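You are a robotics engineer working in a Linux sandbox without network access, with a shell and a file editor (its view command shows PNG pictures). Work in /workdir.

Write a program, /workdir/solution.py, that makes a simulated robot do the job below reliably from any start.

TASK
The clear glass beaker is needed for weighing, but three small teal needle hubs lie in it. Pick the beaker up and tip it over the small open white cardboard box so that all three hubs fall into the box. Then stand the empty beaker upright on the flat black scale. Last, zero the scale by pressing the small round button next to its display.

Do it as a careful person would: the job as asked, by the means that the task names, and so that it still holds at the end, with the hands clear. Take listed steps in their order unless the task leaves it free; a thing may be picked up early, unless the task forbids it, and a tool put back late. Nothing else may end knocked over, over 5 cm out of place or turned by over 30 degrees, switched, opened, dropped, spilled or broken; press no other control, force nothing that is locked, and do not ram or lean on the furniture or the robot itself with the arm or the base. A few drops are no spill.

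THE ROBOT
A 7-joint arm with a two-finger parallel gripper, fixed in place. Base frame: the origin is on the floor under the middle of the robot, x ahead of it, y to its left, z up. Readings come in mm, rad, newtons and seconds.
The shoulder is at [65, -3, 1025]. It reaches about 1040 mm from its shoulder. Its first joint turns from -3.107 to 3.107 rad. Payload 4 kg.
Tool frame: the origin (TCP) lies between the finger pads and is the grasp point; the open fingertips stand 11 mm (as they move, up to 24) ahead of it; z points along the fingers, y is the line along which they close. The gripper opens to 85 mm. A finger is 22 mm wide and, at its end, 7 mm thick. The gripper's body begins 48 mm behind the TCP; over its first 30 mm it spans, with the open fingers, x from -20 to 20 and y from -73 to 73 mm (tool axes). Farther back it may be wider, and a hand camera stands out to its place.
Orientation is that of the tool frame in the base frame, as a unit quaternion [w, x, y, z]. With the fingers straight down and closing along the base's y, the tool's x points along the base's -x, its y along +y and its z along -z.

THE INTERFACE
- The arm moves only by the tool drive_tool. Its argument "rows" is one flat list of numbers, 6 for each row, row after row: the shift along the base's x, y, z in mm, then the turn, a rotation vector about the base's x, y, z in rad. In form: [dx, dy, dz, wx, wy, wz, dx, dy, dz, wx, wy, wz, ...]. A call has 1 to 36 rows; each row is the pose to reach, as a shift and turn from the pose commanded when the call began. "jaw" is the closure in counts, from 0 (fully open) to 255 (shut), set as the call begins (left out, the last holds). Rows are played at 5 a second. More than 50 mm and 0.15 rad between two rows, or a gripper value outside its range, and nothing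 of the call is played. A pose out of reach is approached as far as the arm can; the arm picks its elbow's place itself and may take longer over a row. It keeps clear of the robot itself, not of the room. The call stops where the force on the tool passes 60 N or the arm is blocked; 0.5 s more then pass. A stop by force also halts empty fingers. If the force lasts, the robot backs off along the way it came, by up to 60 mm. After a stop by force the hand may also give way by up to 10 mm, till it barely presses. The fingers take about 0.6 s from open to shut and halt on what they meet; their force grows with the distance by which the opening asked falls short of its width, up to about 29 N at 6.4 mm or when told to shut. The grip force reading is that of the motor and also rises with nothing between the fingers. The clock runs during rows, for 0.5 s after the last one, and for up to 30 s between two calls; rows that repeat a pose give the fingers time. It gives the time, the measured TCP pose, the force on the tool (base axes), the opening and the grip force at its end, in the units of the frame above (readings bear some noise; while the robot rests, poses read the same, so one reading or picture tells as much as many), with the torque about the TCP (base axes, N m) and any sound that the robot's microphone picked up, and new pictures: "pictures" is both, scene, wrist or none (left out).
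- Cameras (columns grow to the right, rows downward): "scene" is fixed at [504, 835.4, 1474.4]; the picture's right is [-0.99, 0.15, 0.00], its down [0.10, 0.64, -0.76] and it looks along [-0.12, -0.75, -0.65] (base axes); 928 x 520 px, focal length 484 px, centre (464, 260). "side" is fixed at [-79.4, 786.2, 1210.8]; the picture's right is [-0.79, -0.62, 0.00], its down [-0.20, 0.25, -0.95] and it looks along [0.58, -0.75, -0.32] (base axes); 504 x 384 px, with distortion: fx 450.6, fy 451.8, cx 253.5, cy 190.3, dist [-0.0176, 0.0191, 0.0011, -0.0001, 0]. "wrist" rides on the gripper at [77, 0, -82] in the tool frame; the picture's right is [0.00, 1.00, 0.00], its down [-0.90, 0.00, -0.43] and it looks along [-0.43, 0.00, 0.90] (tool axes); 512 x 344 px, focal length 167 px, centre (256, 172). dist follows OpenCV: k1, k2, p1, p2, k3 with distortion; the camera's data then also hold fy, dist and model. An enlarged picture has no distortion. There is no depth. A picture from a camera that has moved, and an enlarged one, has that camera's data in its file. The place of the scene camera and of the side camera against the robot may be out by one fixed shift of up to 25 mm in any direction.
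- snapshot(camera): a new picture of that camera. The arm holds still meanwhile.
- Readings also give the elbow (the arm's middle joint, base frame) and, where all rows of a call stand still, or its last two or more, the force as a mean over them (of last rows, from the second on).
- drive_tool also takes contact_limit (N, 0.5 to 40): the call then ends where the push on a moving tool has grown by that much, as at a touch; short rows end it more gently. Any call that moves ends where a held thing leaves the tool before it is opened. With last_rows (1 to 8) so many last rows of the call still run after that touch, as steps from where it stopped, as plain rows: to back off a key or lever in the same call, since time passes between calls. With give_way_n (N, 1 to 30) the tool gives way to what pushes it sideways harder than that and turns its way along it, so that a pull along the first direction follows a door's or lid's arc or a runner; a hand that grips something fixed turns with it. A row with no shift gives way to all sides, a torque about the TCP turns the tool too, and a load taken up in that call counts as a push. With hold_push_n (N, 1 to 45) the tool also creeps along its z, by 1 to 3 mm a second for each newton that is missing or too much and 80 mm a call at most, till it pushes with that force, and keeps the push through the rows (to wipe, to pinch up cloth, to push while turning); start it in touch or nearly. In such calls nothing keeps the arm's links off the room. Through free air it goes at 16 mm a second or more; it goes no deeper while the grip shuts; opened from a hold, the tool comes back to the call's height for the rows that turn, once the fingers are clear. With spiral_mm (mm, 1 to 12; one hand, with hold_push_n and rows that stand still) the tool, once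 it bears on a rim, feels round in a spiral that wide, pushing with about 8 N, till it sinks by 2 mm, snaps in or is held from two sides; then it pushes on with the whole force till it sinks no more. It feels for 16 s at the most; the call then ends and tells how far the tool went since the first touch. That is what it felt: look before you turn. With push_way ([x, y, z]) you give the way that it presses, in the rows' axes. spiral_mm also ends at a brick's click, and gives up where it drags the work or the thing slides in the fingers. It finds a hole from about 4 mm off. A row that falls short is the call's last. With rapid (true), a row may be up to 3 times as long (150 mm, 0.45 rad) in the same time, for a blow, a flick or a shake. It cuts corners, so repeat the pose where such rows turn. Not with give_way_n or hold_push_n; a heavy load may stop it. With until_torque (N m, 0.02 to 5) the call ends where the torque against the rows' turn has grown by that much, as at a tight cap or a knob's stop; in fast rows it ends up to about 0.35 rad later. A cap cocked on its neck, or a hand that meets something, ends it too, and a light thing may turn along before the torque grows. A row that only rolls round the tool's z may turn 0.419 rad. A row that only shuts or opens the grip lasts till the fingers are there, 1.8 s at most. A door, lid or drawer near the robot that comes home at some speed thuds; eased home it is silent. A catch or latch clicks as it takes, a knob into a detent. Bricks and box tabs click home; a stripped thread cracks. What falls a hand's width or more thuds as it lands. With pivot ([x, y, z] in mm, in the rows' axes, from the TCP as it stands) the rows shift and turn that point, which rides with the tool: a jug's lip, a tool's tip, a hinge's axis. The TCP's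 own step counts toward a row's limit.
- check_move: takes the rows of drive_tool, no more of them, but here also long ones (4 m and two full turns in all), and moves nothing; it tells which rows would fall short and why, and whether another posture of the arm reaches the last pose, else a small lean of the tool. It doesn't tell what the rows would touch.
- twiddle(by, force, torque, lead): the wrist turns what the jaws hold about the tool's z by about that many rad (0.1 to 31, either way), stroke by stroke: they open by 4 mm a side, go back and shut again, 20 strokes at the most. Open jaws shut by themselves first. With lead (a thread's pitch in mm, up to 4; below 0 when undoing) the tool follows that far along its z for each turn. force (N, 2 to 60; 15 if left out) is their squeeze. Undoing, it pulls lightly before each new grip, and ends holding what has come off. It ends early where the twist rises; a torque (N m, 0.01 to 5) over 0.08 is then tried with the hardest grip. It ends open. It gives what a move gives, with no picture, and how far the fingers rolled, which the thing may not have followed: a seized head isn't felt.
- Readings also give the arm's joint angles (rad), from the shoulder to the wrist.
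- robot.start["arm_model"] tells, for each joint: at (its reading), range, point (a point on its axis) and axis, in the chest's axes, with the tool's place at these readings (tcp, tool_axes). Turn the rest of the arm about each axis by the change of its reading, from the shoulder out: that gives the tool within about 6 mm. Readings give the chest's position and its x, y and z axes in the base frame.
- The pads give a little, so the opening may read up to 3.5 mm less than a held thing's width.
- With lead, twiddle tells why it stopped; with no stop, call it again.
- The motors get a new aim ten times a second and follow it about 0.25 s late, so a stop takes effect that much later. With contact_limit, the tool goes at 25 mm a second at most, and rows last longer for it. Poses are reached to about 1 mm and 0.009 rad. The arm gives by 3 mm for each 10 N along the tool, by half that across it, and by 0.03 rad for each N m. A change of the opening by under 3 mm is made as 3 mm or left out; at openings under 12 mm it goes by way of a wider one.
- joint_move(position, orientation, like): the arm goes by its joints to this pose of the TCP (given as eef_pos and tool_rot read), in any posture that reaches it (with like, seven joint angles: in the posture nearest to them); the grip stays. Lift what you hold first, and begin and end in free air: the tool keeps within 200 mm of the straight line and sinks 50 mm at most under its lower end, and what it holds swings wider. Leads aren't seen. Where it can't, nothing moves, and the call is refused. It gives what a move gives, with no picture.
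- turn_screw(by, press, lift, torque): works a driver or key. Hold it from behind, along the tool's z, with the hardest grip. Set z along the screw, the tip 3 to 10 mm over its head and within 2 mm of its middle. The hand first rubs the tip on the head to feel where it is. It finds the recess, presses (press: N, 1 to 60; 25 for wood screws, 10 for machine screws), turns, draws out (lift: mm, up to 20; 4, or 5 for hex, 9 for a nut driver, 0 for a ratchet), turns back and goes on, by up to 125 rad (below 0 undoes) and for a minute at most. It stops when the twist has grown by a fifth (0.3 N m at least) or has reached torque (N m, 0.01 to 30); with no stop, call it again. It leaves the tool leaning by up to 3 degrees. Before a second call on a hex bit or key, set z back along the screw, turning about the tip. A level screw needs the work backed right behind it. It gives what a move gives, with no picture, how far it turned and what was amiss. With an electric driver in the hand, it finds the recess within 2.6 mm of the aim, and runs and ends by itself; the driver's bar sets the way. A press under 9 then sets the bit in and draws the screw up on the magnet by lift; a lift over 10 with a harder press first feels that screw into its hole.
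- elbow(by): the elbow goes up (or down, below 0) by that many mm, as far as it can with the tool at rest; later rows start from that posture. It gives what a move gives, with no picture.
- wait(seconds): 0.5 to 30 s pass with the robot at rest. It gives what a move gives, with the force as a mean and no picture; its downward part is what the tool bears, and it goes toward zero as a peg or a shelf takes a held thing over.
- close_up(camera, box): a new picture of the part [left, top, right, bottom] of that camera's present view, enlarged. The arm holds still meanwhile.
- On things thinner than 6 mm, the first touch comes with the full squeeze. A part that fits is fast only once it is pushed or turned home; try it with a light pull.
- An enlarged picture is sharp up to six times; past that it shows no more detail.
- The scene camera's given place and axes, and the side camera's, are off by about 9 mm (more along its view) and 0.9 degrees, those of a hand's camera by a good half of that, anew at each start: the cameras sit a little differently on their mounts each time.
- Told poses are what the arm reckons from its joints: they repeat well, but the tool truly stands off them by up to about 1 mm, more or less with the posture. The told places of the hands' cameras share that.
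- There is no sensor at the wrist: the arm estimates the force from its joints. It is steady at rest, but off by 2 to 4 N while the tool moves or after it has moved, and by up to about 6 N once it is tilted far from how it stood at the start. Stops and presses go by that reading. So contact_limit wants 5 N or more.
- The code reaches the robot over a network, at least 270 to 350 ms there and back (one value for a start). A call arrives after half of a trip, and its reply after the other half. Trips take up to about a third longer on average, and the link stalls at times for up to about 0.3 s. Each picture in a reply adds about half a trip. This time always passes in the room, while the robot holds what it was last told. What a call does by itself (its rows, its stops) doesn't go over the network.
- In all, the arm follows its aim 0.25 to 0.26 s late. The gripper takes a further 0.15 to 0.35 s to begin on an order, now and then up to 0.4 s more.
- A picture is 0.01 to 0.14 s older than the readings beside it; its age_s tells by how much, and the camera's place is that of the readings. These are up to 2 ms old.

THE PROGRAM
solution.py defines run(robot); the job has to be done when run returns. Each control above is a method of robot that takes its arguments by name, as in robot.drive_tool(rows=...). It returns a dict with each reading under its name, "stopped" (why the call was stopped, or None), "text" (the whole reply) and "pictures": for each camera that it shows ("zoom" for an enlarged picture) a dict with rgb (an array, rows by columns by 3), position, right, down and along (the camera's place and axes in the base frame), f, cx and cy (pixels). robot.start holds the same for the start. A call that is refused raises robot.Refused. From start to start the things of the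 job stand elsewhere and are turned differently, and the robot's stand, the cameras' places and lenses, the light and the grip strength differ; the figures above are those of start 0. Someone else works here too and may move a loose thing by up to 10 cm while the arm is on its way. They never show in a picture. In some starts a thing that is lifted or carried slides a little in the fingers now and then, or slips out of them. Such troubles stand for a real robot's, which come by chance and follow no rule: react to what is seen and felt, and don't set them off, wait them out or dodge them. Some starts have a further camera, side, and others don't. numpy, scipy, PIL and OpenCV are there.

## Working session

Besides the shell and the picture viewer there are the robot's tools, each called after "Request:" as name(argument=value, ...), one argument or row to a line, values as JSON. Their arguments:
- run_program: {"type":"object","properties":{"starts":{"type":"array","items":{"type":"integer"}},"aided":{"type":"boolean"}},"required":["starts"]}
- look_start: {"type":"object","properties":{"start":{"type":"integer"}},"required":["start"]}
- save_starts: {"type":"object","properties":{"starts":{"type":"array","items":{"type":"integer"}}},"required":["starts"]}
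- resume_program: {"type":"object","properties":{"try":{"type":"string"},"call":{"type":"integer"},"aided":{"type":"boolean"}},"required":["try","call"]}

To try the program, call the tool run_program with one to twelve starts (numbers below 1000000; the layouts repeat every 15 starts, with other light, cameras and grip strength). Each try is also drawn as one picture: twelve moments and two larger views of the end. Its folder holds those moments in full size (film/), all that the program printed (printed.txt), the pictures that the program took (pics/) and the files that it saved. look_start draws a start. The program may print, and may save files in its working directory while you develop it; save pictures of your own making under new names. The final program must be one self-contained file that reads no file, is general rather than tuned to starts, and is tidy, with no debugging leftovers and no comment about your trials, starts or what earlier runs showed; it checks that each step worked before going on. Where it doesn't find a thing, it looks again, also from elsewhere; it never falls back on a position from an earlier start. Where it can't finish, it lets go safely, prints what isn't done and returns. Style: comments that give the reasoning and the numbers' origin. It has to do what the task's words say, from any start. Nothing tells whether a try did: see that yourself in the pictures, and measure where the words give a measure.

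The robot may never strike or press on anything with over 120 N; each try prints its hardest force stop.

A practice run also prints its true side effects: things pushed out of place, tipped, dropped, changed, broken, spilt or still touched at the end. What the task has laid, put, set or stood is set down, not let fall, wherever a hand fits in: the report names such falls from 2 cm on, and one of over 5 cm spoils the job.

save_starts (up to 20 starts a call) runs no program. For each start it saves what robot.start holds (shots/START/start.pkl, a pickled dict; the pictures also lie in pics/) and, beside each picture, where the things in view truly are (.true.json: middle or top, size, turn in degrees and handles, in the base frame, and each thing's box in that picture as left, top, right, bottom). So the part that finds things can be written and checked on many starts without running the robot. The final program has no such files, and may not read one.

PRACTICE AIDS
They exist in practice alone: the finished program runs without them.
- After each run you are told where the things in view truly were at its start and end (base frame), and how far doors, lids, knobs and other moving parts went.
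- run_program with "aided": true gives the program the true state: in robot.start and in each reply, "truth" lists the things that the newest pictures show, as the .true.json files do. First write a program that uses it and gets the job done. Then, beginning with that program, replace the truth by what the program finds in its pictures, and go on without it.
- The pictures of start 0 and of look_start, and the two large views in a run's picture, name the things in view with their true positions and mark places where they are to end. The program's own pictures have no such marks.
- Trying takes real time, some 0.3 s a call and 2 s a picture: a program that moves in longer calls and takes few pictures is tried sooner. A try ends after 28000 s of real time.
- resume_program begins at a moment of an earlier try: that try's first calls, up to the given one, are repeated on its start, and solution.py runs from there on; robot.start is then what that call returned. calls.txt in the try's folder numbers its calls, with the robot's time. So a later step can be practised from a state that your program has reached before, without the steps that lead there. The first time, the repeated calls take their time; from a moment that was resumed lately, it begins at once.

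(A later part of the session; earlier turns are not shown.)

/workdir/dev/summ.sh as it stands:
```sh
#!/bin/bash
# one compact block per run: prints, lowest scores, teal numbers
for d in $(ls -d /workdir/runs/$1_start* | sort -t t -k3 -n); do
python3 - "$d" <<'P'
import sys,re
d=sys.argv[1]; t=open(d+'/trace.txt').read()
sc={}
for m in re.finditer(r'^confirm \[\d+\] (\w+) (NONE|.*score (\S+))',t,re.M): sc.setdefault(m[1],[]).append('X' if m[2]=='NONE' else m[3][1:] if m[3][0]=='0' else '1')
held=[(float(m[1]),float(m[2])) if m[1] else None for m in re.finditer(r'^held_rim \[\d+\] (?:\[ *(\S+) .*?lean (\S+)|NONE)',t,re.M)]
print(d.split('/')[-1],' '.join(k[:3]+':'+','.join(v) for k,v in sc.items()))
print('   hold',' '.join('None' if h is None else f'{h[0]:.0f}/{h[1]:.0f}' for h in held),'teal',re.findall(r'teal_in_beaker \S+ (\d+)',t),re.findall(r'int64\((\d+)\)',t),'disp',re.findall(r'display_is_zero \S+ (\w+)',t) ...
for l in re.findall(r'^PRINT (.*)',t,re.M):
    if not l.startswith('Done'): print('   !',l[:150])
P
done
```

```bash
cd /workdir; dev/summ.sh 019; grep -h wood_under runs/019_*/trace.txt | tr '\n' ' '
```

```text
019_start11 bin:.78 bot:.92 sca:1,1,.99 box:1,.78,.74,1 bea:.62,.86,.63,.76,.68
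   hold 43/68 43/67 43/67 44/67 44/66 44/67 43/67 43/67 42/64 teal ['129', '0'] ['261', '0'] disp ['False', 'True'] clicks 1 
019_start14 bin:.79,.78 bot:.85,.82 sca:1,1,.97,.96 box:.98,1,.96,.89,1 bea:.79,.78,.68,.65,.83,.88,.76,.68,.88
   hold 43/68 22/68 43/68 43/68 43/68 44/67 44/67 44/67 43/67 43/68 43/68 teal ['63', '0'] ['187', '0'] disp ['False', 'True'] clicks 1 
   ! Setback: the beaker has slid too far in the fingers.
019_start105 bin:.82 bot:.94 sca:1,.90,.91 box:.99,.85,.64,1 bea:.76,.96,.92,.68,.89
   hold 44/68 44/68 44/68 44/67 44/67 44/67 44/67 44/68 44/68 teal ['66', '0'] ['245', '0'] disp ['False', 'True'] clicks 1 
019_start214 bin:.82 bot:.92 sca:1,1,.96 box:.99,.84,.58,.99 bea:.73,.92,.81,.86,.88
   hold 43/68 43/68 43/68 37/62 37/61 33/62 33/64 28/70 28/70 teal ['273', '0'] ['276', '0'] disp ['False', 'True'] clicks 1 
019_start305 bin:.79 bot:.84 sca:1,1,1 box:1,.90,.70,.99 bea:.73,.91,.80,.77,.78
   hold 43/68 43/68 43/68 37/67 30/63 30/58 29/57 30/59 29/59 teal ['268', '0'] ['154', '0'] disp ['False', 'True'] clicks 1 
wood_under_beaker [27] False wood_under_beaker [27] False wood_under_beaker [43] False wood_under_beaker [27] False wood_under_beaker [27] False 
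```

```bash
cd /workdir && wc -l dev/main.py && awk 'length>100{print FILENAME": "FNR": "length}' dev/main.py && ls && cat dev/hook.py
```

```text
1189 dev/main.py
dev/main.py: 1023: 101
dev
pics
runs
shots
solution.py
start0


# ======================= development hook (not part of the final program)
import builtins as _b, pickle as _pk, sys as _sys, time as _t
np.set_printoptions(suppress=True, precision=1, linewidth=200)
_LOG = []; _T = {}
def _tr(*a):
    with open('trace.txt', 'a') as f: _b.print(*a, file=f)
def print(*a):
    _b.print(*a); _tr('PRINT', *a)
def _who():
    f = _sys._getframe(2); names = []
    while f:
        if not f.f_code.co_name.startswith(('_', '<')) and f.f_code.co_name not in ('run', 'do', 'picture', 'close_up', 'follow', 'move'): names.append(f.f_code.co_name)
        if f.f_code.co_name == 'run': break
        f = f.f_back
    return '/'.join(names[::-1])
_NAMES = dict(beaker='lab beaker', box='needle box', scale='kitchen scale', bottle='alcohol bottle', bin='sharps bin')
class _Spy:
    def __init__(s, r): s._r = r; s.start = r.start; s.Refused = r.Refused; s.n = 0
    def __getattr__(s, k):
        def _call(**kw):
            r = getattr(s._r, k)(**kw); s.n += 1
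            for t in r.get('truth') or []: _T[t['name']] = t
            if k == 'close_up':
                a = _JOB[0].arm; e = _JOB[0].eyes
                _LOG.append(dict(tag=_who(), pic=r['pictures']['zoom'], truth=r.get('truth'), pose=a.pose, width=a.opening, offset=e.offset, wood=e.wood, table=e.table and vars(e.table), n=s.n, hold=_JOB[0].hold and vars(_JOB[0].hold)))
            else:
                snd = [l for l in r['text'].split('\n') if 'click' in l or 'thud' in l]
                _tr(f'  {s.n} {k} {_who()}', np.round(r['eef_pos']), r['wrist_force'], r['grip_width'], r['time'], (r['stopped'] or '')[:90], snd or '')
            return r
        return _call
def _wrap(cls, name, show):
    f = getattr(cls, name)
    def _g(*a, **k):
        r = f(*a, **k); _tr(f'{name} [{len(_LOG) - 1}]', show(r, *a)); return r
    setattr(cls, name, _g)
def _err(thing, place):
    t = _T.get(_NAMES[thing.name]); return f"err {place[:2] - t['centre'][:2]}" if t else ''
_search = search
def search(views, thing, near, half, table):
    r = _search(views, thing, near, half, table)
    _tr(f'    search {thing.name} {half}', [(np.round(s.place[:2]).tolist(), round(float(s.score), 2)) for s in r]); return r
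_wrap(Eyes, 'confirm', lambda r, e, thing, place: f'{thing.name} ' + (f'{r.place} yaw {r.yaw:.1f} score {r.score:.2f} {_err(thing, r.place)}' if r else f'NONE at {place}'))
def _held(r, e, hold):
    if r is None: return 'NONE'
    t = _T.get('lab beaker'); p, R = e.arm.pose
    return f'{r.rim} lean {r.lean:.1f}' + (f" true centre in tool {R.T @ (t['centre'] - p)} tilt {t['tilt']}" if t else '')
_wrap(Eyes, 'held_rim', _held)
for _n in ('wood_under_beaker', 'teal_in_beaker', 'teal_at_box', 'display_is_zero'): _wrap(Eyes, _n, lambda r, *a: r)
_wrap(Eyes, 'survey', lambda r, e, st: f'offset {e.offset} wood {e.wood}')
_TEST = None
def _once(name, before=None, after=None):
    f = getattr(Job, name); used = []
    def _g(s, *a, **k):
        first = not used; used.append(1)
        if first and before: before(s)
        r = f(s, *a, **k)
        if first and after: after(s)
        return r
    setattr(Job, name, _g)
def _shift(what, by):
    def _f(s):
        t = getattr(s, what); v = by(s) if callable(by) else np.array([*by, 0.0])
        setattr(s, what, Sighting(t.place + v, t.yaw, t.score)); _tr('FAKE', what, v)
    return _f
if _TEST == 'beaker+box':
    _once('pick_up', before=_shift('beaker', (55, -45))); _once('empty_beaker', before=_shift('box', (-45, -50)))
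if _TEST == 'scale':
    _once('stand_on_scale', before=_shift('scale', lambda s: turn('z', s.scale.yaw) @ (36.0, 25, 0)))
if _TEST == 'slip':
    _once('check_hold', before=lambda s: (s.arm.jaw(0), s.arm.jaw(0)))
_JOB = []; _init = Job.__init__
def _init2(s, robot): _JOB[:] = [s]; _init(s, robot)
Job.__init__ = _init2
_run = run
def run(robot):
    _LOG.clear(); _T.clear(); t = _t.process_time()
    try: _run(_Spy(robot))
    finally:
        _pk.dump(_LOG, open('log.pkl', 'wb')); _tr('cpu', _t.process_time() - t, 'pictures', len(_LOG))
```

```bash
cd /workdir && sed -n 1,420p dev/main.py
```

```text
"""Empty the beaker into the cardboard box, stand it on the scale and zero the scale.

All things are found with the hand camera: the outline of each (a ring, a rectangle) is laid at its
known height over the table and matched to the pictures. The beaker is taken from the side, so a
roll of the wrist pours it out while the camera keeps looking into it.

Lengths are in mm and angles in degrees unless said otherwise. A pose is (position, axes).
"""
from dataclasses import dataclass, replace

import cv2
import numpy as np
from scipy.optimize import least_squares
from scipy.spatial.transform import Rotation

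# Measured sizes of the things. Their places are always taken from the pictures.
TABLE = 750.0                                      # height of the table's top
BEAKER_R, BEAKER_H = 35.2, 95.0
BOX_L, BOX_W, BOX_H = 105.0, 85.0, 58.0
SCALE_W, SCALE_L, SCALE_H = 170.0, 220.0, 18.0
PAN_AT = np.array([0.0, 18.0, 0.0])                # these three from the middle of the scale's top
DISPLAY_AT = np.array([0.0, -86.0, 0.0])
BUTTON_AT = np.array([55.0, -86.0, 3.0])
HIGH = TABLE + 280     # the tallest thing is 170 high, a joint move may sag by 50, fingers jut 24
NUDGE = 120.0          # a loose thing may have been moved by 100 since it was last seen

# The arm, from its model: the shoulder and the lengths on to elbow, wrist and tool.
SHOULDER = np.array([60.0, 0.0, 1025.0])
UPPER_ARM, FOREARM, HAND = 421.0, 314.0, 310.0
FROM_ABOVE, FROM_SIDE = 1, -1                      # the two ways in which the wrist can bend
SHUT_TIP = 24.0                                    # how far shut fingers stand ahead of the TCP
PAD_BELOW = 14.0                                   # and the leaning pads' lowest corner under it

# The grip. At 70 from the vertical the wrist clears the table and the box. 48 up the beaker is
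# just above its centre of mass and leaves 47 to slide; 4 ahead keeps the wall off the palm.
GRIP_LEAN, GRIP_HEIGHT, GRIP_AHEAD = 70.0, 48.0, 4.0

# The pour, in rolls of 5. At a tilt of 130 the wall slopes by 40, more than plastic holds on glass.
# It is aimed at 55, where nothing can fall out yet and the camera, from 85 higher, sees the box
# beside the beaker.
ROLL_STEP, FULL_TILT, AIM_STEP, AIM_RISE = 5.0, 130.0, 11, 85.0

UP = np.array([0.0, 0.0, 1.0])


class Setback(Exception):
    """A step did not work."""


# ---------------------------------------------------------------------------------- geometry

def turn(axis, degrees):
    return Rotation.from_euler(axis, degrees, degrees=True).as_matrix()


def rotvec(axes):
    return Rotation.from_matrix(axes).as_rotvec()


def level(heading):
    """The level unit vector of a heading (0 is along x, 90 along y)."""
    return np.array([np.cos(np.radians(heading)), np.sin(np.radians(heading)), 0.0])


def heading_of(vector):
    return np.degrees(np.arctan2(vector[1], vector[0]))


def bearing(point):
    return heading_of(point[:2] - SHOULDER[:2])


def apart(a, b):
    return np.linalg.norm(a[:2] - b[:2])


def tool_axes(heading, lean):
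    """Fingers leaning from straight down towards the heading, with the camera on that side."""
    return turn('z', heading) @ turn('y', -lean) @ np.diag([1.0, -1.0, -1.0])


def compose(outer, inner):
    return outer[0] + outer[1] @ inner[0], outer[1] @ inner[1]


def raised(pose, by):
    return pose[0] + by * UP, pose[1]


def backed_off(pose):
    """Where the open hand stands clear of a beaker that it would grip at this pose."""
    return pose[0] - 75 * level(heading_of(pose[1][:, 2])) + 40 * UP, pose[1]


def between(start, end, step, swing):
    """Poses on to the end, at most step mm and swing rad apart."""
    shift, spin = end[0] - start[0], rotvec(end[1] @ start[1].T)
    count = max(1, int(np.ceil(max(np.linalg.norm(shift) / step, np.linalg.norm(spin) / swing))))
    return [(start[0] + shift * part, Rotation.from_rotvec(spin * part).as_matrix() @ start[1])
            for part in np.arange(1, count + 1) / count]


# ------------------------------------------------------------------------------------- the arm

def posture(pose, bend):
    """The joint angles (rad) that reach a pose with the elbow straight up."""
    position, axes = pose
    wrist = position - HAND * axes[:, 2] - SHOULDER
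    j1 = np.arctan2(wrist[1], wrist[0])
    j4 = np.arccos(np.clip((wrist @ wrist - UPPER_ARM ** 2 - FOREARM ** 2)
                           / (2 * UPPER_ARM * FOREARM), -1, 1))
    j2 = (np.arctan2(np.hypot(wrist[0], wrist[1]), wrist[2])
          - np.arctan2(FOREARM * np.sin(j4), UPPER_ARM + FOREARM * np.cos(j4)))
    forearm = Rotation.from_euler('ZY', [j1, j2 + j4]).as_matrix()
    hand = forearm.T @ axes @ np.diag([-1.0, -1.0, 1.0])
    j5 = -np.arctan2(bend * hand[1, 2], bend * hand[0, 2])
    j6 = bend * np.arccos(np.clip(hand[2, 2], -1, 1))
    j7 = -np.arctan2(bend * hand[2, 1], -bend * hand[2, 0])
    return np.array([j1, j2, 0.0, j4, j5, j6, j7])


def round_shoulder(start, goal):
    """Level side poses from above one to above another, at the height of the higher.

    The wrist goes round the shoulder, since a straight line could bring it too close.
    """
    ends = []
    for position, axes in (start, goal):
        wrist = position - HAND * axes[:, 2]
        ends.append((bearing(wrist), apart(wrist, SHOULDER), heading_of(axes[:, 2]),
                     np.degrees(np.arccos(-axes[2, 2]))))
    path = []
    for angle, radius, heading, lean in np.linspace(*ends, 12):
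        axes = tool_axes(heading, lean)
        position = SHOULDER + radius * level(angle) + HAND * axes[:, 2]
        path.append((np.append(position[:2], max(start[0][2], goal[0][2])), axes))
    return path


def in_line(point):
    """A side pose towards a point, in the arm's plane, where the wrist changes its bend easily."""
    position = SHOULDER + 680 * level(bearing(point))            # half stretched
    return np.append(position[:2], HIGH), tool_axes(bearing(point), GRIP_LEAN)


def joint_room(poses, bend):
    """How far (rad) the joints stay from their limits, a stretched elbow and a straight wrist."""
    _, j2, _, j4, j5, j6, _ = np.array([posture(pose, bend) for pose in poses]).T
    return np.min([2.0 - abs(j2), 2.53 - j4, 2.9 - abs(j5), 2.04 - abs(j6),    # the model's ranges
                   j4 - 0.4, abs(j6) - 0.1])


class Arm:
    def __init__(self, robot):
        self.robot = robot
        self.read(robot.start)
        self.aim = self.pose                       # the commanded pose, from which rows count
        self.bend = FROM_ABOVE

    def read(self, reply):
        self.reply, self.opening = reply, reply['grip_width']
        self.pose = (np.array(reply['eef_pos'], float),
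                     Rotation.from_quat(np.roll(reply['tool_rot'], -1)).as_matrix())

    @property
    def heading(self):
        return heading_of(self.aim[1][:, 2])

    def follow(self, *poses, step=30.0, swing=0.12, **options):
        """Go through the poses; tells whether the last one was reached."""
        path = []
        for pose in poses:
            path += between(path[-1] if path else self.aim, pose, step, swing)
        for first in range(0, len(path), 36):
            part = path[first:first + 36]
            rows = [float(value) for position, axes in part
                    for value in (*(position - self.aim[0]), *rotvec(axes @ self.aim[1].T))]
            self.read(self.robot.drive_tool(rows=rows, **options))
            # Four times the arm's accuracy means that it fell short.
            if (self.reply['stopped'] or np.linalg.norm(self.pose[0] - part[-1][0]) > 4
                    or np.linalg.norm(rotvec(self.pose[1] @ part[-1][1].T)) > 0.04):
                self.aim = self.pose
                return False
            self.aim = part[-1]
        return True

    def move(self, *poses, **options):
        if not self.follow(*poses, **options):
            raise Setback(f"a move ended early: {self.reply['stopped'] or 'out of reach'}")

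    def rise_to(self, height):
        if self.aim[0][2] < height - 1:
            self.move(raised(self.aim, height - self.aim[0][2]))

    def joint_move(self, pose, bend):
        self.read(self.robot.joint_move(
            position=pose[0].tolist(), like=posture(pose, bend).tolist(),
            orientation=np.roll(Rotation.from_matrix(pose[1]).as_quat(), 1).tolist()))
        if self.reply['stopped']:
            self.aim = self.pose
            raise Setback(f"a joint move ended early: {self.reply['stopped']}")
        self.aim, self.bend = pose, bend

    def travel(self, pose, bend):
        """Go with an empty hand, above everything on the table, to a pose at that height."""
        self.rise_to(HIGH)
        if bend == FROM_SIDE:
            if self.bend == FROM_ABOVE:
                self.joint_move(in_line(pose[0]), FROM_SIDE)
            self.move(*round_shoulder(self.aim, pose), pose)
        else:
            if self.bend == FROM_SIDE:
                self.move(*round_shoulder(self.aim, in_line(self.aim[0])))
            self.joint_move(pose, FROM_ABOVE)

    def jaw(self, counts):
        # Six resting rows and the call's last half second cover the gripper's delay and stroke.
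        self.read(self.robot.drive_tool(rows=[0.0] * 36, jaw=counts))

    def holds_beaker(self):
        return abs(self.opening - 2 * BEAKER_R) < 7


# ----------------------------------------------------------------------------------- clearance

@dataclass
class Solid:
    """An upright block on the table: a rectangle of these half sides, widened by a radius."""
    place: np.ndarray
    top: float
    radius: float = 0.0
    half: tuple = (0.0, 0.0)
    yaw: float = 0.0

    def distance(self, points):
        local = (points[..., :2] - self.place[:2]) @ turn('z', self.yaw)[:2, :2]
        side = np.linalg.norm(np.maximum(np.abs(local) - self.half, 0), axis=-1) - self.radius
        return np.hypot(np.maximum(side, 0), np.maximum(points[..., 2] - self.top, 0))


ROBOT_BODY = [Solid(np.array([20.0, 30.0]), 900.0, half=(150, 170)), Solid(SHOULDER, 1150.0, 70.0)]


def hand_balls(opening):
    """Balls (x, y, z, radius in the tool frame) that cover wrist, camera and fingers."""
    y, tip = opening / 2 + 6, 11 + 13 * np.sqrt(max(0.0, 1 - opening / 85))
    balls = [(0, 0, z, 38) for z in (-115, -150, -185, -220)] + [(0, 0, -270, 50), (0, 0, -320, 50)]
    balls += [(-36, 0, -95, 22), (-36, 0, -112, 22), (80, 0, -100, 25), (55, 0, -120, 16)]
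    for side in (-1, 1):
        balls += [(0, side * y, tip - 10, 13), (0, side * y, tip - 25, 13),
                  (0, side * (y + 9), tip - 52, 18), (0, side * (y / 3 + 43), -70, 17),
                  (0, side * 52, -90, 17), (0, side * 18, -72, 23), (58, side * 25, -152, 22)]
    return np.array(balls, float)


def clearance(poses, balls, solids):
    """The least gap between the balls and the table or the solids, over these tool poses."""
    points = np.array([position + balls[:, :3] @ axes.T for position, axes in poses])
    gap = np.min([points[..., 2] - TABLE] + [solid.distance(points) for solid in solids], axis=0)
    return (gap - balls[:, 3]).min()


@dataclass
class Hold:
    """How the beaker sits in the hand. Between two flat pads it can only tilt about their axis."""
    rim: np.ndarray                                # the middle of its rim, in the tool frame
    lean: float                                    # the tool's lean at which it is upright

    @property
    def axis(self):
        return np.array([np.sin(np.radians(self.lean)), 0.0, -np.cos(np.radians(self.lean))])

    @property
    def frame(self):
        """The rim's pose in the tool frame."""
        return self.rim, tool_axes(0, self.lean).T

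    @property
    def reserve(self):
        """How high the rim stands above the TCP."""
        return self.rim @ self.axis

    def upright(self, foot, heading):
        """The tool pose at which the beaker stands with its foot there."""
        axes = tool_axes(heading, self.lean)
        return foot + BEAKER_H * UP - axes @ self.rim, axes

    def foot(self, pose):
        return pose[0] + pose[1] @ (self.rim - BEAKER_H * self.axis)

    def balls(self):
        """Balls that cover the hand and the beaker's wall."""
        wall = np.array([(BEAKER_R - 3) * level(angle) - depth * UP
                         for angle in np.arange(0, 360, 22.5) for depth in (3, 25, 48, 70, 92)])
        wall = self.rim + wall @ self.frame[1].T
        return np.vstack([hand_balls(2 * BEAKER_R), np.column_stack([wall, np.full(len(wall), 4)])])


FIRST_HOLD = Hold(Hold(None, GRIP_LEAN).axis * (BEAKER_H - GRIP_HEIGHT) + (0, 0, GRIP_AHEAD),
                  GRIP_LEAN)


# --------------------------------------------------------------------------------------- plans
# Each plan tries headings all round. It counts the gap in mm up to an ample one, adds 6 for each
# 0.1 rad that the joints have to spare, and takes off a little for a wide swing of the hand.

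def best_plan(scored, what):
    if not scored:
        raise Setback(f'there is no room to {what}')
    return max(scored, key=lambda entry: entry[0])[1]


def plan_side_approach(foot, hold, solids):
    """The heading from which the hand best takes the beaker, or leaves it, at this place."""
    scored = []
    for offset in np.arange(-120, 121, 5.0):
        heading = bearing(foot) + offset
        grip = hold.upright(foot, heading)
        back = backed_off(grip)
        poses = [grip, *between(grip, back, 40, 1), raised(back, 75), raised(grip, 90)]
        room, gap = joint_room(poses, FROM_SIDE), clearance(poses, hand_balls(85), solids)
        if room > 0.05 and gap > 0:
            scored.append((min(gap, 25) + 60 * min(room, 0.25) - 0.06 * abs(offset), heading))
    return best_plan(scored, 'reach the beaker from the side')


def pour_path(hold, box, heading, way):
    """Tool poses that roll the beaker over, with its lip as low over the box as there is room."""
    balls, path = hold.balls(), []
    for roll in np.arange(0, 180, ROLL_STEP):
        # A beaker that has tilted in the fingers starts upright; the hand then eases to its
        # usual lean, for which the wrist has room.
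        lean = np.interp(roll, (0, 60), (hold.lean, GRIP_LEAN))
        axes = tool_axes(heading, lean) @ turn('z', way * roll)
        axis = axes @ hold.axis
        tilt = np.arccos(np.clip(axis[2], -1, 1))
        flow = level(heading_of(axis if roll else way * axes[:, 1]))
        lip = axes @ hold.rim + BEAKER_R * (flow * np.cos(tilt) - UP * np.sin(tilt))
        # The hubs leave with some speed, so the lip stays 12 short of the box's middle.
        pose = np.append(box.place[:2], box.top) - 12 * flow - lip, axes
        while clearance([pose], balls, [box]) < 10:
            pose = raised(pose, 2)
        path.append(pose)
        if np.degrees(tilt) >= FULL_TILT:
            break
    return path


def plan_pour(hold, box, solids, heading_now):
    """The heading and the way of the roll for the pour."""
    scored = []
    for heading in bearing(box.place) + np.arange(-75, 91, 15.0):
        for way in (-1, 1):
            path = pour_path(hold, box, heading, way)
            poses = path + [raised(pose, AIM_RISE) for pose in path[:AIM_STEP + 1]]
            # The last joint ends at 3.05 rad; the elbow, leaning aside, adds about 0.25.
            roll = way * ROLL_STEP * (len(path) - 1)
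            last_joint = posture(path[0], FROM_SIDE)[6] - np.radians(roll)
            room = min(joint_room(poses, FROM_SIDE), 3.3 - abs(last_joint))
            gap = clearance(poses, hold.balls(), solids)
            if room > 0.05 and gap > 8:
                score = min(gap, 30) + 60 * min(room, 0.4) - 0.05 * abs(heading - heading_now)
                scored.append((score, (heading, way)))
    return best_plan(scored, 'pour')


def carry_path(hold, start, goal, solids):
    """Poses that take the upright beaker to above the goal, no higher than it takes."""
    path = round_shoulder(start, goal)
    # It has to clear everything even if it slides down to its lip; 15 is for errors of sight.
    lowest = Hold(hold.rim - (hold.reserve + PAD_BELOW) * hold.axis, hold.lean)
    balls = np.vstack([hold.balls(), lowest.balls()])
    while clearance(path, balls, solids) < 15 and path[0][0][2] < HIGH:
        path = [raised(pose, 10) for pose in path]
    return path


def plan_press(button, solids):
    """The axes with which the shut fingers best come straight down on the button."""
    scored = []
    for offset in np.arange(-120, 121, 5.0):
        axes = tool_axes(bearing(button) + offset, 0)
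        poses = [(button + (SHUT_TIP + height) * UP, axes) for height in (0, 30, 60, 100, 240)]
        gap = clearance(poses, hand_balls(0)[hand_balls(0)[:, 2] < 0], solids)    # not the tips
        if joint_room(poses, FROM_ABOVE) > 0.05 and gap > 0:
            scored.append((min(gap, 30) - 0.03 * abs(offset), axes))
    return best_plan(scored, 'press the button')


def look_poses(point):
    """Poses from which the camera looks down on a point, the steepest first."""
    for lean, offset in ((10, 0), (25, 70), (25, -70), (40, 0)):
        heading = bearing(point) + offset
        axes = tool_axes(heading, lean)
        # The fingers hide the lower third of the picture, so the point goes 20 above its middle.
        slope = np.tan(np.radians(lean - CAMERA_TILT + 20))
        camera = axes @ CAMERA_AT + HIGH * UP
        position = np.append(point[:2], HIGH) - camera * (1, 1, 0)
        pose = position - (camera[2] - point[2]) * slope * level(heading), axes
        if joint_room([pose], FROM_ABOVE) > 0.05:
            yield pose


# The square in which the arm can work from the side; views (TCP, heading, lean) that together
# cover it, and other ones for a second look.
WORK_MIDDLE, WORK_HALF = np.array([620.0, 150.0, TABLE]), 420.0
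SURVEYS = ((((400, 330, 1060), 45, 25), ((400, 0, 1060), 0, 30), ((560, -160, 1050), 80, 35)),
           (((330, 200, 1080), 0, 35), ((700, 200, 1040), -40, 20), ((680, -120, 1040), 60, 25)))


# ------------------------------------------------------------------------------------ pictures

CAMERA_AT, CAMERA_TILT = np.array([77.0, 0.0, -81.1]), 25.52      # as told, in the tool frame
CAMERA_AXES = turn('y', -CAMERA_TILT) @ turn('z', 90)


class View:
    """A picture of the hand camera.

    Its colours are kept as logarithms less those of the table's wood, which takes out the
```

```bash
cd /workdir && sed -n 420,800p dev/main.py
```

```text
    Its colours are kept as logarithms less those of the table's wood, which takes out the
    camera's colour cast and makes a contrast the same in light and shade.
    """

    def __init__(self, picture, opening, offset, wood, blur=0.6):
        blurred = cv2.GaussianBlur(np.asarray(picture['rgb'], np.float32), (0, 0), blur)
        self.colours = np.log(blurred + 12) - np.float32(wood)    # 12 swamps the grain in black
        self.f, self.middle = picture['f'], np.array([picture['cx'], picture['cy']]) - 0.5
        self.axes = np.column_stack([picture[key] for key in ('right', 'down', 'along')])
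        axes = Rotation.from_matrix(self.axes @ CAMERA_AXES.T).as_matrix()
        self.tool = picture['position'] - axes @ CAMERA_AT, axes
        self.position = picture['position'] + axes @ offset
        self.opening = opening

    def pixels(self, points):
        ahead = (points - self.position) @ self.axes
        return self.middle + self.f * ahead[..., :2] / np.maximum(ahead[..., 2:], 1.0)

    def sample(self, points):
        """The colours seen at these points; NaN outside the picture."""
        at = self.pixels(points).astype(np.float32)
        colours = cv2.remap(self.colours, at.reshape(len(at), -1, 2), None, cv2.INTER_LINEAR,
                            borderValue=(np.nan,) * 3)
        return colours.reshape(points.shape)

    def shows(self, points):
        """Which points are in the picture and not behind the gripper."""
        rays = points - self.position
        rays = rays / np.linalg.norm(rays, axis=-1, keepdims=True)
        balls = hand_balls(self.opening)
        balls = balls[balls[:, 0] < 30]                           # not the camera's own housing
        centres = self.tool[0] + balls[:, :3] @ self.tool[1].T - self.position
        hidden = rays @ centres.T > np.sqrt((centres ** 2).sum(1) - balls[:, 3] ** 2)
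        return ~hidden.any(-1) & np.isfinite(self.sample(points)[..., 0])


# An outline is an array of (point, direction along it, step across it).

def line(start, end, across, count):
    along = np.subtract(end, start) / np.linalg.norm(np.subtract(end, start))
    return np.array([(point, along, across) for point in np.linspace(start, end, count)])


def ring(radius, count, width):
    return np.array([(radius * level(angle), level(angle + 90), width * level(angle))
                     for angle in np.arange(count) * 360 / count])


def rectangle(size, corner, count, width, centre=(0, 0, 0)):
    sides = []
    for k in range(4):
        middle = centre + level(90 * k) * size[k % 2] / 2
        end = level(90 * k + 90) * (size[1 - k % 2] / 2 - corner)
        sides.append(line(middle - end, middle + end, width * level(90 * k), count))
    return np.vstack(sides)


def patch(length, width):
    return np.vstack([line((-length / 2, y, 0), (length / 2, y, 0), (0, 1, 0), 5)
                      for y in np.linspace(-width / 2, width / 2, 5)])


def placed(outline, pose):
    moved = outline @ pose[1].T
    return moved[:, 0] + pose[0], moved[:, 1], moved[:, 2]


def level_grid(middle, half, cell):
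    steps = np.arange(-int(half / cell), int(half / cell) + 1) * cell
    return middle + np.dstack(np.meshgrid(steps, steps, [0.0], indexing='ij'))


# Tests on the colours before, on and after a point of an outline. 1 is a plain yes; the divisors
# are about half the contrast that each thing has in a sharp picture.

def warmth(colour):
    return colour[..., 0] - colour[..., 2]


def dark_line(before, on, after):
    return (np.minimum(before.mean(-1), after.mean(-1)) - on.mean(-1)) / 0.12


def see_through(before, on, after):
    """The same hue on both sides, as inside and outside a glass."""
    return (0.45 - np.abs(warmth(after) - warmth(before))) / 0.15


def any_line(before, on, after):
    """Against something dark, the glass's edge is light."""
    return np.maximum(dark_line(before, on, after), 0.6 * dark_line(-before, -on, -after))


def lighter(before, on, after):
    return (after.mean(-1) - before.mean(-1)) / 0.3


def rim_on_black(before, on, after):
    """A line, or the step down from the inner wall, which mirrors the table."""
    step = np.minimum(lighter(on, on, before), lighter(after, on, before))
    return np.maximum(any_line(before, on, after), step)


def step_edge(before, on, after):
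    return (np.abs(after - before).max(-1) - 0.05) / 0.25


def card_edge(before, on, after):
    """The white cut edge of the card, or the step from the box's inside to what lies behind."""
    return np.maximum(step_edge(before, on, after), 0.8 * dark_line(-before, -on, -after))


def grey(before, on, after):
    return (-0.2 - warmth(on)) / 0.15


def blue(before, on, after):
    return (-1.2 - warmth(on)) / 0.3


def red(before, on, after):
    return (on[..., 0] - on[..., 1] - 0.3) / 0.3


def is_teal(colour):
    """Far greener than grey, which is 0.25 greener than the wood, and bluish too."""
    return (colour[..., 1] - colour[..., 0] > 0.75) & (warmth(colour) < -0.9)


def strength(view, points, across, test):
    return np.nan_to_num(test(*(view.sample(points + k * across) for k in (-1, 0, 1))))


def support(view, outline, positions, axes, test):
    """For each of many positions in the tool frame, the share of the outline that is seen."""
    points, _, across = placed(outline, (0, view.tool[1] @ axes))
    origins = view.tool[0] + np.atleast_2d(positions) @ view.tool[1].T
    return np.clip(strength(view, origins[:, None] + points, across, test), 0, 1).mean(1)


def refine(views, outline, test, pose_of, start, spread):
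    """Fit the numbers that place an outline to the nearest edges, to a fraction of a pixel."""
    fit = start = np.array(start, float)
    for reach in (2, 1.25, 1):
        offsets = np.arange(-reach, reach + 0.1, 0.25)
        marks = []
        for view in views:
            points, along, across = placed(outline, pose_of(view, fit))
            probes = points[:, None] + offsets[:, None] * across[:, None]
            profile = np.maximum(strength(view, probes, across[:, None], test), 0)
            profile = cv2.GaussianBlur(profile, (7, 1), 1.3, borderType=cv2.BORDER_REPLICATE)
            nearest = (profile * (1 - 0.3 * (offsets / reach) ** 2)).argmax(1)
            peak = np.clip(nearest, 1, len(offsets) - 2)
            a, b, c = (profile[np.arange(len(peak)), peak + k] for k in (-1, 0, 1))
            vertex = np.clip((c - a) / np.maximum(4 * b - 2 * a - 2 * c, 1e-6), -1, 1)
            found = view.pixels(points + (offsets[peak] + 0.25 * vertex)[:, None] * across)
            tangent = view.pixels(points + along) - view.pixels(points)
            normal = tangent[:, ::-1] * (1, -1) / (np.linalg.norm(tangent, axis=1)[:, None] + 1e-9)
            marks.append((view, found, normal * np.minimum(b, 1)[:, None]))

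        def misfit(numbers):
            gaps = [(view.pixels(placed(outline, pose_of(view, numbers))[0]) - found) * normal
                    for view, found, normal in marks]
            return np.append(np.vstack(gaps).sum(1), 0.5 * (numbers - start) / spread)

        fit = least_squares(misfit, fit, loss='soft_l1', f_scale=0.5).x
    return fit


@dataclass
class Thing:
    """What a thing looks like from above: outlines with their tests, the sharpest edge first."""
    name: str
    top: float
    parts: tuple
    yaws: tuple = (0,)
    cell: float = 3.0                              # the search's step, about its edges' width
    enough: float = 0.6                            # the score from which it counts as seen

    @property
    def radius(self):
        return max(np.linalg.norm(outline[:, 0], axis=1).max() for outline, _ in self.parts)


@dataclass
class Sighting:
    place: np.ndarray                              # the middle of the thing's top
    yaw: float
    score: float

    def point(self, offset):
        return self.place + turn('z', self.yaw) @ offset


RIM = ring(BEAKER_R - 0.9, 48, 3.0)                # the middle of the glass
DISPLAY = rectangle((60, 24), 4, 5, 2.5, DISPLAY_AT)
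BEAKER = Thing('beaker', TABLE + BEAKER_H,
               ((RIM, dark_line), (ring(BEAKER_R, 24, 14), see_through)), cell=1.5, enough=0.45)
# From the side, and on the scale, the glass mirrors too much for the test of hue.
BEAKER_FROM_SIDE = replace(BEAKER, parts=((RIM, any_line),), enough=0.5)
BEAKER_ON_SCALE = replace(BEAKER, parts=((RIM, rim_on_black),), enough=0.55,
                          top=BEAKER.top + SCALE_H)
# In the hand the rim is a dark band, 2 wide; of its two edges one shows against any background.
RIM_BAND = np.vstack([ring(BEAKER_R - 1.4, 36, -1.0), ring(BEAKER_R + 0.6, 36, 1.0)])
BOX = Thing('box', TABLE + BOX_H,
            ((rectangle((BOX_L - 1, BOX_W - 1), 6, 10, 3.0), card_edge),
             (patch(BOX_L - 16, BOX_W - 16), grey)), yaws=range(0, 180, 4), enough=0.7)
SCALE = Thing('scale', TABLE + SCALE_H,
              ((DISPLAY, step_edge), (rectangle((SCALE_W, SCALE_L), 25, 8, 4.0), step_edge),
               (patch(SCALE_W - 24, SCALE_L - 24), grey)), yaws=range(0, 360, 4), enough=0.5)
# The two tall things, with the (height, radius) of the solids that are kept clear round them: a
# bottle with a blue cap, and a bin whose white lid has a red slot and a raised flap.
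BOTTLE = Thing('bottle', TABLE + 146,
               ((ring(16.5, 16, 3.0), step_edge), (patch(20, 20), blue)), enough=0.4)
BIN = Thing('bin', TABLE + 134,
            ((ring(56, 32, 5.0), step_edge), (ring(47, 32, 1.0), grey), (patch(30, 30), red)),
            enough=0.2)
TALL_THINGS = ((BIN, ((170, 75),)), (BOTTLE, ((120, 31), (151, 17))))


def search(views, thing, near, half, table):
    """The likeliest places of a thing on the table, within a square, best first."""
    margin = int(thing.radius / thing.cell) + 2
    grid = level_grid(np.append(near[:2], thing.top), half + margin * thing.cell, thing.cell)
    size = len(grid) - 2 * margin
    shown = np.float32([view.shows(grid) for view in views])
    maps, scores = {}, []
    for yaw in thing.yaws:
        score = 1.0
        for outline, test in thing.parts:
            passed, seen = np.zeros((2, len(views), size, size), np.float32)
            for point, _, across in zip(*placed(outline, (0, turn('z', yaw)))):
                # One map of the test serves all points whose direction is within 15 of each other.
                key = test, round(np.linalg.norm(across), 1), heading_of(across) % 180 // 15
                if key not in maps:
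                    step = key[1] * level(15 * key[2] + 7.5)
                    strengths = [strength(view, grid, step, test) for view in views]
                    maps[key] = shown * np.clip(strengths, 0, 1)
                i, j = margin + np.round(point[:2] / thing.cell).astype(int)
                passed += maps[key][:, i:i + size, j:j + size]
                seen += shown[:, i:i + size, j:j + size]
            # Up to a third of an outline may be hidden without loss.
            score = score * passed / np.maximum(seen, len(outline) * 2 / 3)
        # Two views have to agree, where there are that many: this rules out other heights.
        scores.append(np.sort(score, axis=0)[-2:].prod(0) ** (1 / min(len(views), 2)))
    places, sightings = grid[margin:-margin, margin:-margin], []
    best = np.max(scores, axis=0) * (table.distance(places * (1, 1, 0)) == 0)
    yaws = np.argmax(scores, axis=0)
    for _ in range(4):
        at = np.unravel_index(best.argmax(), best.shape)
        sightings.append(Sighting(places[at], thing.yaws[yaws[at]], best[at]))
        best[np.linalg.norm(places - places[at], axis=-1) < thing.radius] = 0
    # What has under a quarter of the score that is needed isn't worth a closer look.
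    return [sighting for sighting in sightings if sighting.score > thing.enough / 4]


# The edges of the two open finger pads that the camera sees, from the gripper's sizes.
PADS = np.vstack([edge for side in (-1, 1) for edge in (
    line((10.5, side * 44.5, 9.3), (10.5, side * 47.5, 9.3), (0, 0, 1.2), 6),
    line((6, side * 42.6, 11.6), (-6, side * 42.6, 11.6), (0, 0.6 * side, -0.9), 8),
    line((-11, side * 42.6, 6), (-11, side * 42.6, -22), (0, 0.8 * side, 0), 12),
    line((11, side * 44, 6), (11, side * 44, -22), (0, 0.6 * side, 0), 8),
    line((11, side * 49.1, 6), (11, side * 49.1, -10), (0, 0.6 * side, 0), 6))])


def camera_offset(views):
    """How far the camera sits from its told place: the pads seem shifted the opposite way."""
    shift = np.zeros(3)
    for step, count in ((1.5, 14), (0.5, 3)):      # out to 21, four times the usual error
        shifts = shift + step * np.mgrid[(slice(-count, count + 1),) * 3].reshape(3, -1).T
        pads = PADS * [[1], [1], [max(1, step / 0.75)]]
        scores = sum(support(view, pads, shifts, np.eye(3), step_edge) for view in views)
        shift = shifts[scores.argmax()]

    def pose_of(view, numbers):
        return compose(view.tool, (numbers, np.eye(3)))
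    return -refine(views, PADS, step_edge, pose_of, shift, 5)


def fit_hold(view, last):
    """The hold that best fits a picture of the rim, with the share of the rim that bears it out."""
    # The beaker can slide down until its lip is at the pads and, while tipped, 24 the other way.
    down = last.reserve + PAD_BELOW + 3
    shifts = np.mgrid[-8:8.1:1.0, 0:1, 24:-down:-1.5].reshape(3, -1).T
    tries = []
    for tilt in np.arange(-16, 16.1, 2):
        axes = Hold(last.rim, last.lean + tilt).frame[1]
        rims = last.rim + shifts @ axes.T
        # Of two fits that are about as good, the one nearer to the last hold wins.
        scores = support(view, RIM_BAND, rims, axes, lighter)
        scores -= 0.002 * (abs(tilt) + np.linalg.norm(shifts, axis=1))
        tries.append((scores.max(), (*rims[scores.argmax()], last.lean + tilt)))

    def pose_of(_, numbers):
        return compose(view.tool, Hold(numbers[:3], numbers[3]).frame)
    *rim, lean = refine([view], RIM_BAND, lighter, pose_of, max(tries)[1], (5, 2, 5, 8))
    hold = Hold(np.array(rim), lean)
    return hold, support(view, RIM_BAND, *hold.frame, lighter)[0]


def wood_colour(views):
    """The table's colour: it fills most of the work area, and only the red bin is warmer."""
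    area = level_grid(WORK_MIDDLE, WORK_HALF / 2, 5)
    colours = np.vstack([view.sample(area)[view.shows(area)] for view in views])
    low, high = np.percentile(warmth(colours), (50, 80))
    return colours[(warmth(colours) >= low) & (warmth(colours) <= high)].mean(0)


def table_outline(views):
    """The rectangle round the largest stretch of wood in the work area."""
    cell = 10.0
    area = level_grid(WORK_MIDDLE, WORK_HALF, cell)
    wood = [view.shows(area) & (np.abs(warmth(view.sample(area))) < 0.2) for view in views]
    wood = cv2.morphologyEx(np.uint8(np.any(wood, axis=0)), cv2.MORPH_OPEN, np.ones((3, 3)))
    _, labels = cv2.connectedComponents(wood)
    if not labels.any():
        raise Setback('the table is not seen')
    cells = area[labels == np.bincount(labels[labels > 0]).argmax()]
    middle, size, yaw = cv2.minAreaRect(np.float32(cells[:, :2]))
    return Solid(np.array(middle), TABLE, cell, np.array(size) / 2, yaw)


class Eyes:
    def __init__(self, arm):
        self.arm = arm
        lens = arm.robot.start['pictures']['wrist']
        self.f, self.middle = lens['f'], np.array([lens['cx'], lens['cy']])
        self.size = np.array(np.shape(lens['rgb'])[1::-1])
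        self.offset, self.wood, self.table = np.zeros(3), np.zeros(3), None

    def picture(self, middle=(0.5, 0.5), share=1.0):
        """An enlargement of a part of the camera's field, both given as fractions of it."""
        middle = np.clip(middle, share / 2, 1 - share / 2)
        box = np.round([(middle - share / 2) * self.size, (middle + share / 2) * self.size])
        reply = self.arm.robot.close_up(camera='wrist', box=box.astype(int).ravel().tolist())
        return reply['pictures']['zoom']

    def view(self, picture, blur=0.6):
        return View(picture, self.arm.opening, self.offset, self.wood, blur)

    def close_up(self, point, radius, axes=np.eye(3)):
        """A view that just holds the circle round a point, enlarged up to the useful six times."""
        camera, tool = compose(self.arm.pose, (CAMERA_AT + self.offset, np.eye(3)))
        ahead = (placed(ring(radius, 24, 1), (point, axes))[0] - camera) @ tool @ CAMERA_AXES
        pixels = self.middle + self.f * ahead[:, :2] / np.maximum(ahead[:, 2:], 1.0)
        at = np.clip(pixels / self.size, 0, 1)
        low, high = at.min(0), at.max(0)
        picture = self.picture((low + high) / 2, max((high - low).max(), 1 / 6))
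        # Smoothing over 0.4 mm takes out the grain and the glass's glints, and keeps all edges.
        return self.view(picture, max(0.6, 0.4 * picture['f'] / np.linalg.norm(point - camera)))

    def survey(self, stations):
        """Views from these stations; they also give the camera's offset and the table."""
        wide, fingers = [], []
        for position, heading, lean in stations:
            self.arm.travel((np.array(position, float), tool_axes(heading, lean)), FROM_ABOVE)
            wide.append(self.picture())
            fingers.append(self.picture((0.5, 0.68), 0.45))
        self.offset, self.wood = np.zeros(3), np.zeros(3)
        self.offset = camera_offset([self.view(picture) for picture in fingers])
        self.wood = wood_colour([self.view(picture) for picture in wide])
        views = [self.view(picture) for picture in wide]
        self.table = table_outline(views)
        return views

    def confirm(self, thing, place):
        """A close look at a place; gives the thing's exact pose if it is within 12 of it."""
        view = self.close_up(np.append(place[:2], thing.top), thing.radius + 15)
        found = search([view], thing, place, 12, self.table)
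        if not found or found[0].score < thing.enough:
            return None

        def pose_of(_, numbers):
            return np.append(numbers[:2], thing.top), turn('z', numbers[2])
        x, y, yaw = refine([view], *thing.parts[0], pose_of, (*found[0].place[:2], found[0].yaw), 3)
        return Sighting(np.array([x, y, thing.top]), yaw, found[0].score)

    def find(self, thing, place):
        """Look, from where the hand is, for a thing at its last place and then round about it."""
        seen = self.confirm(thing, place)
        if not seen:
```

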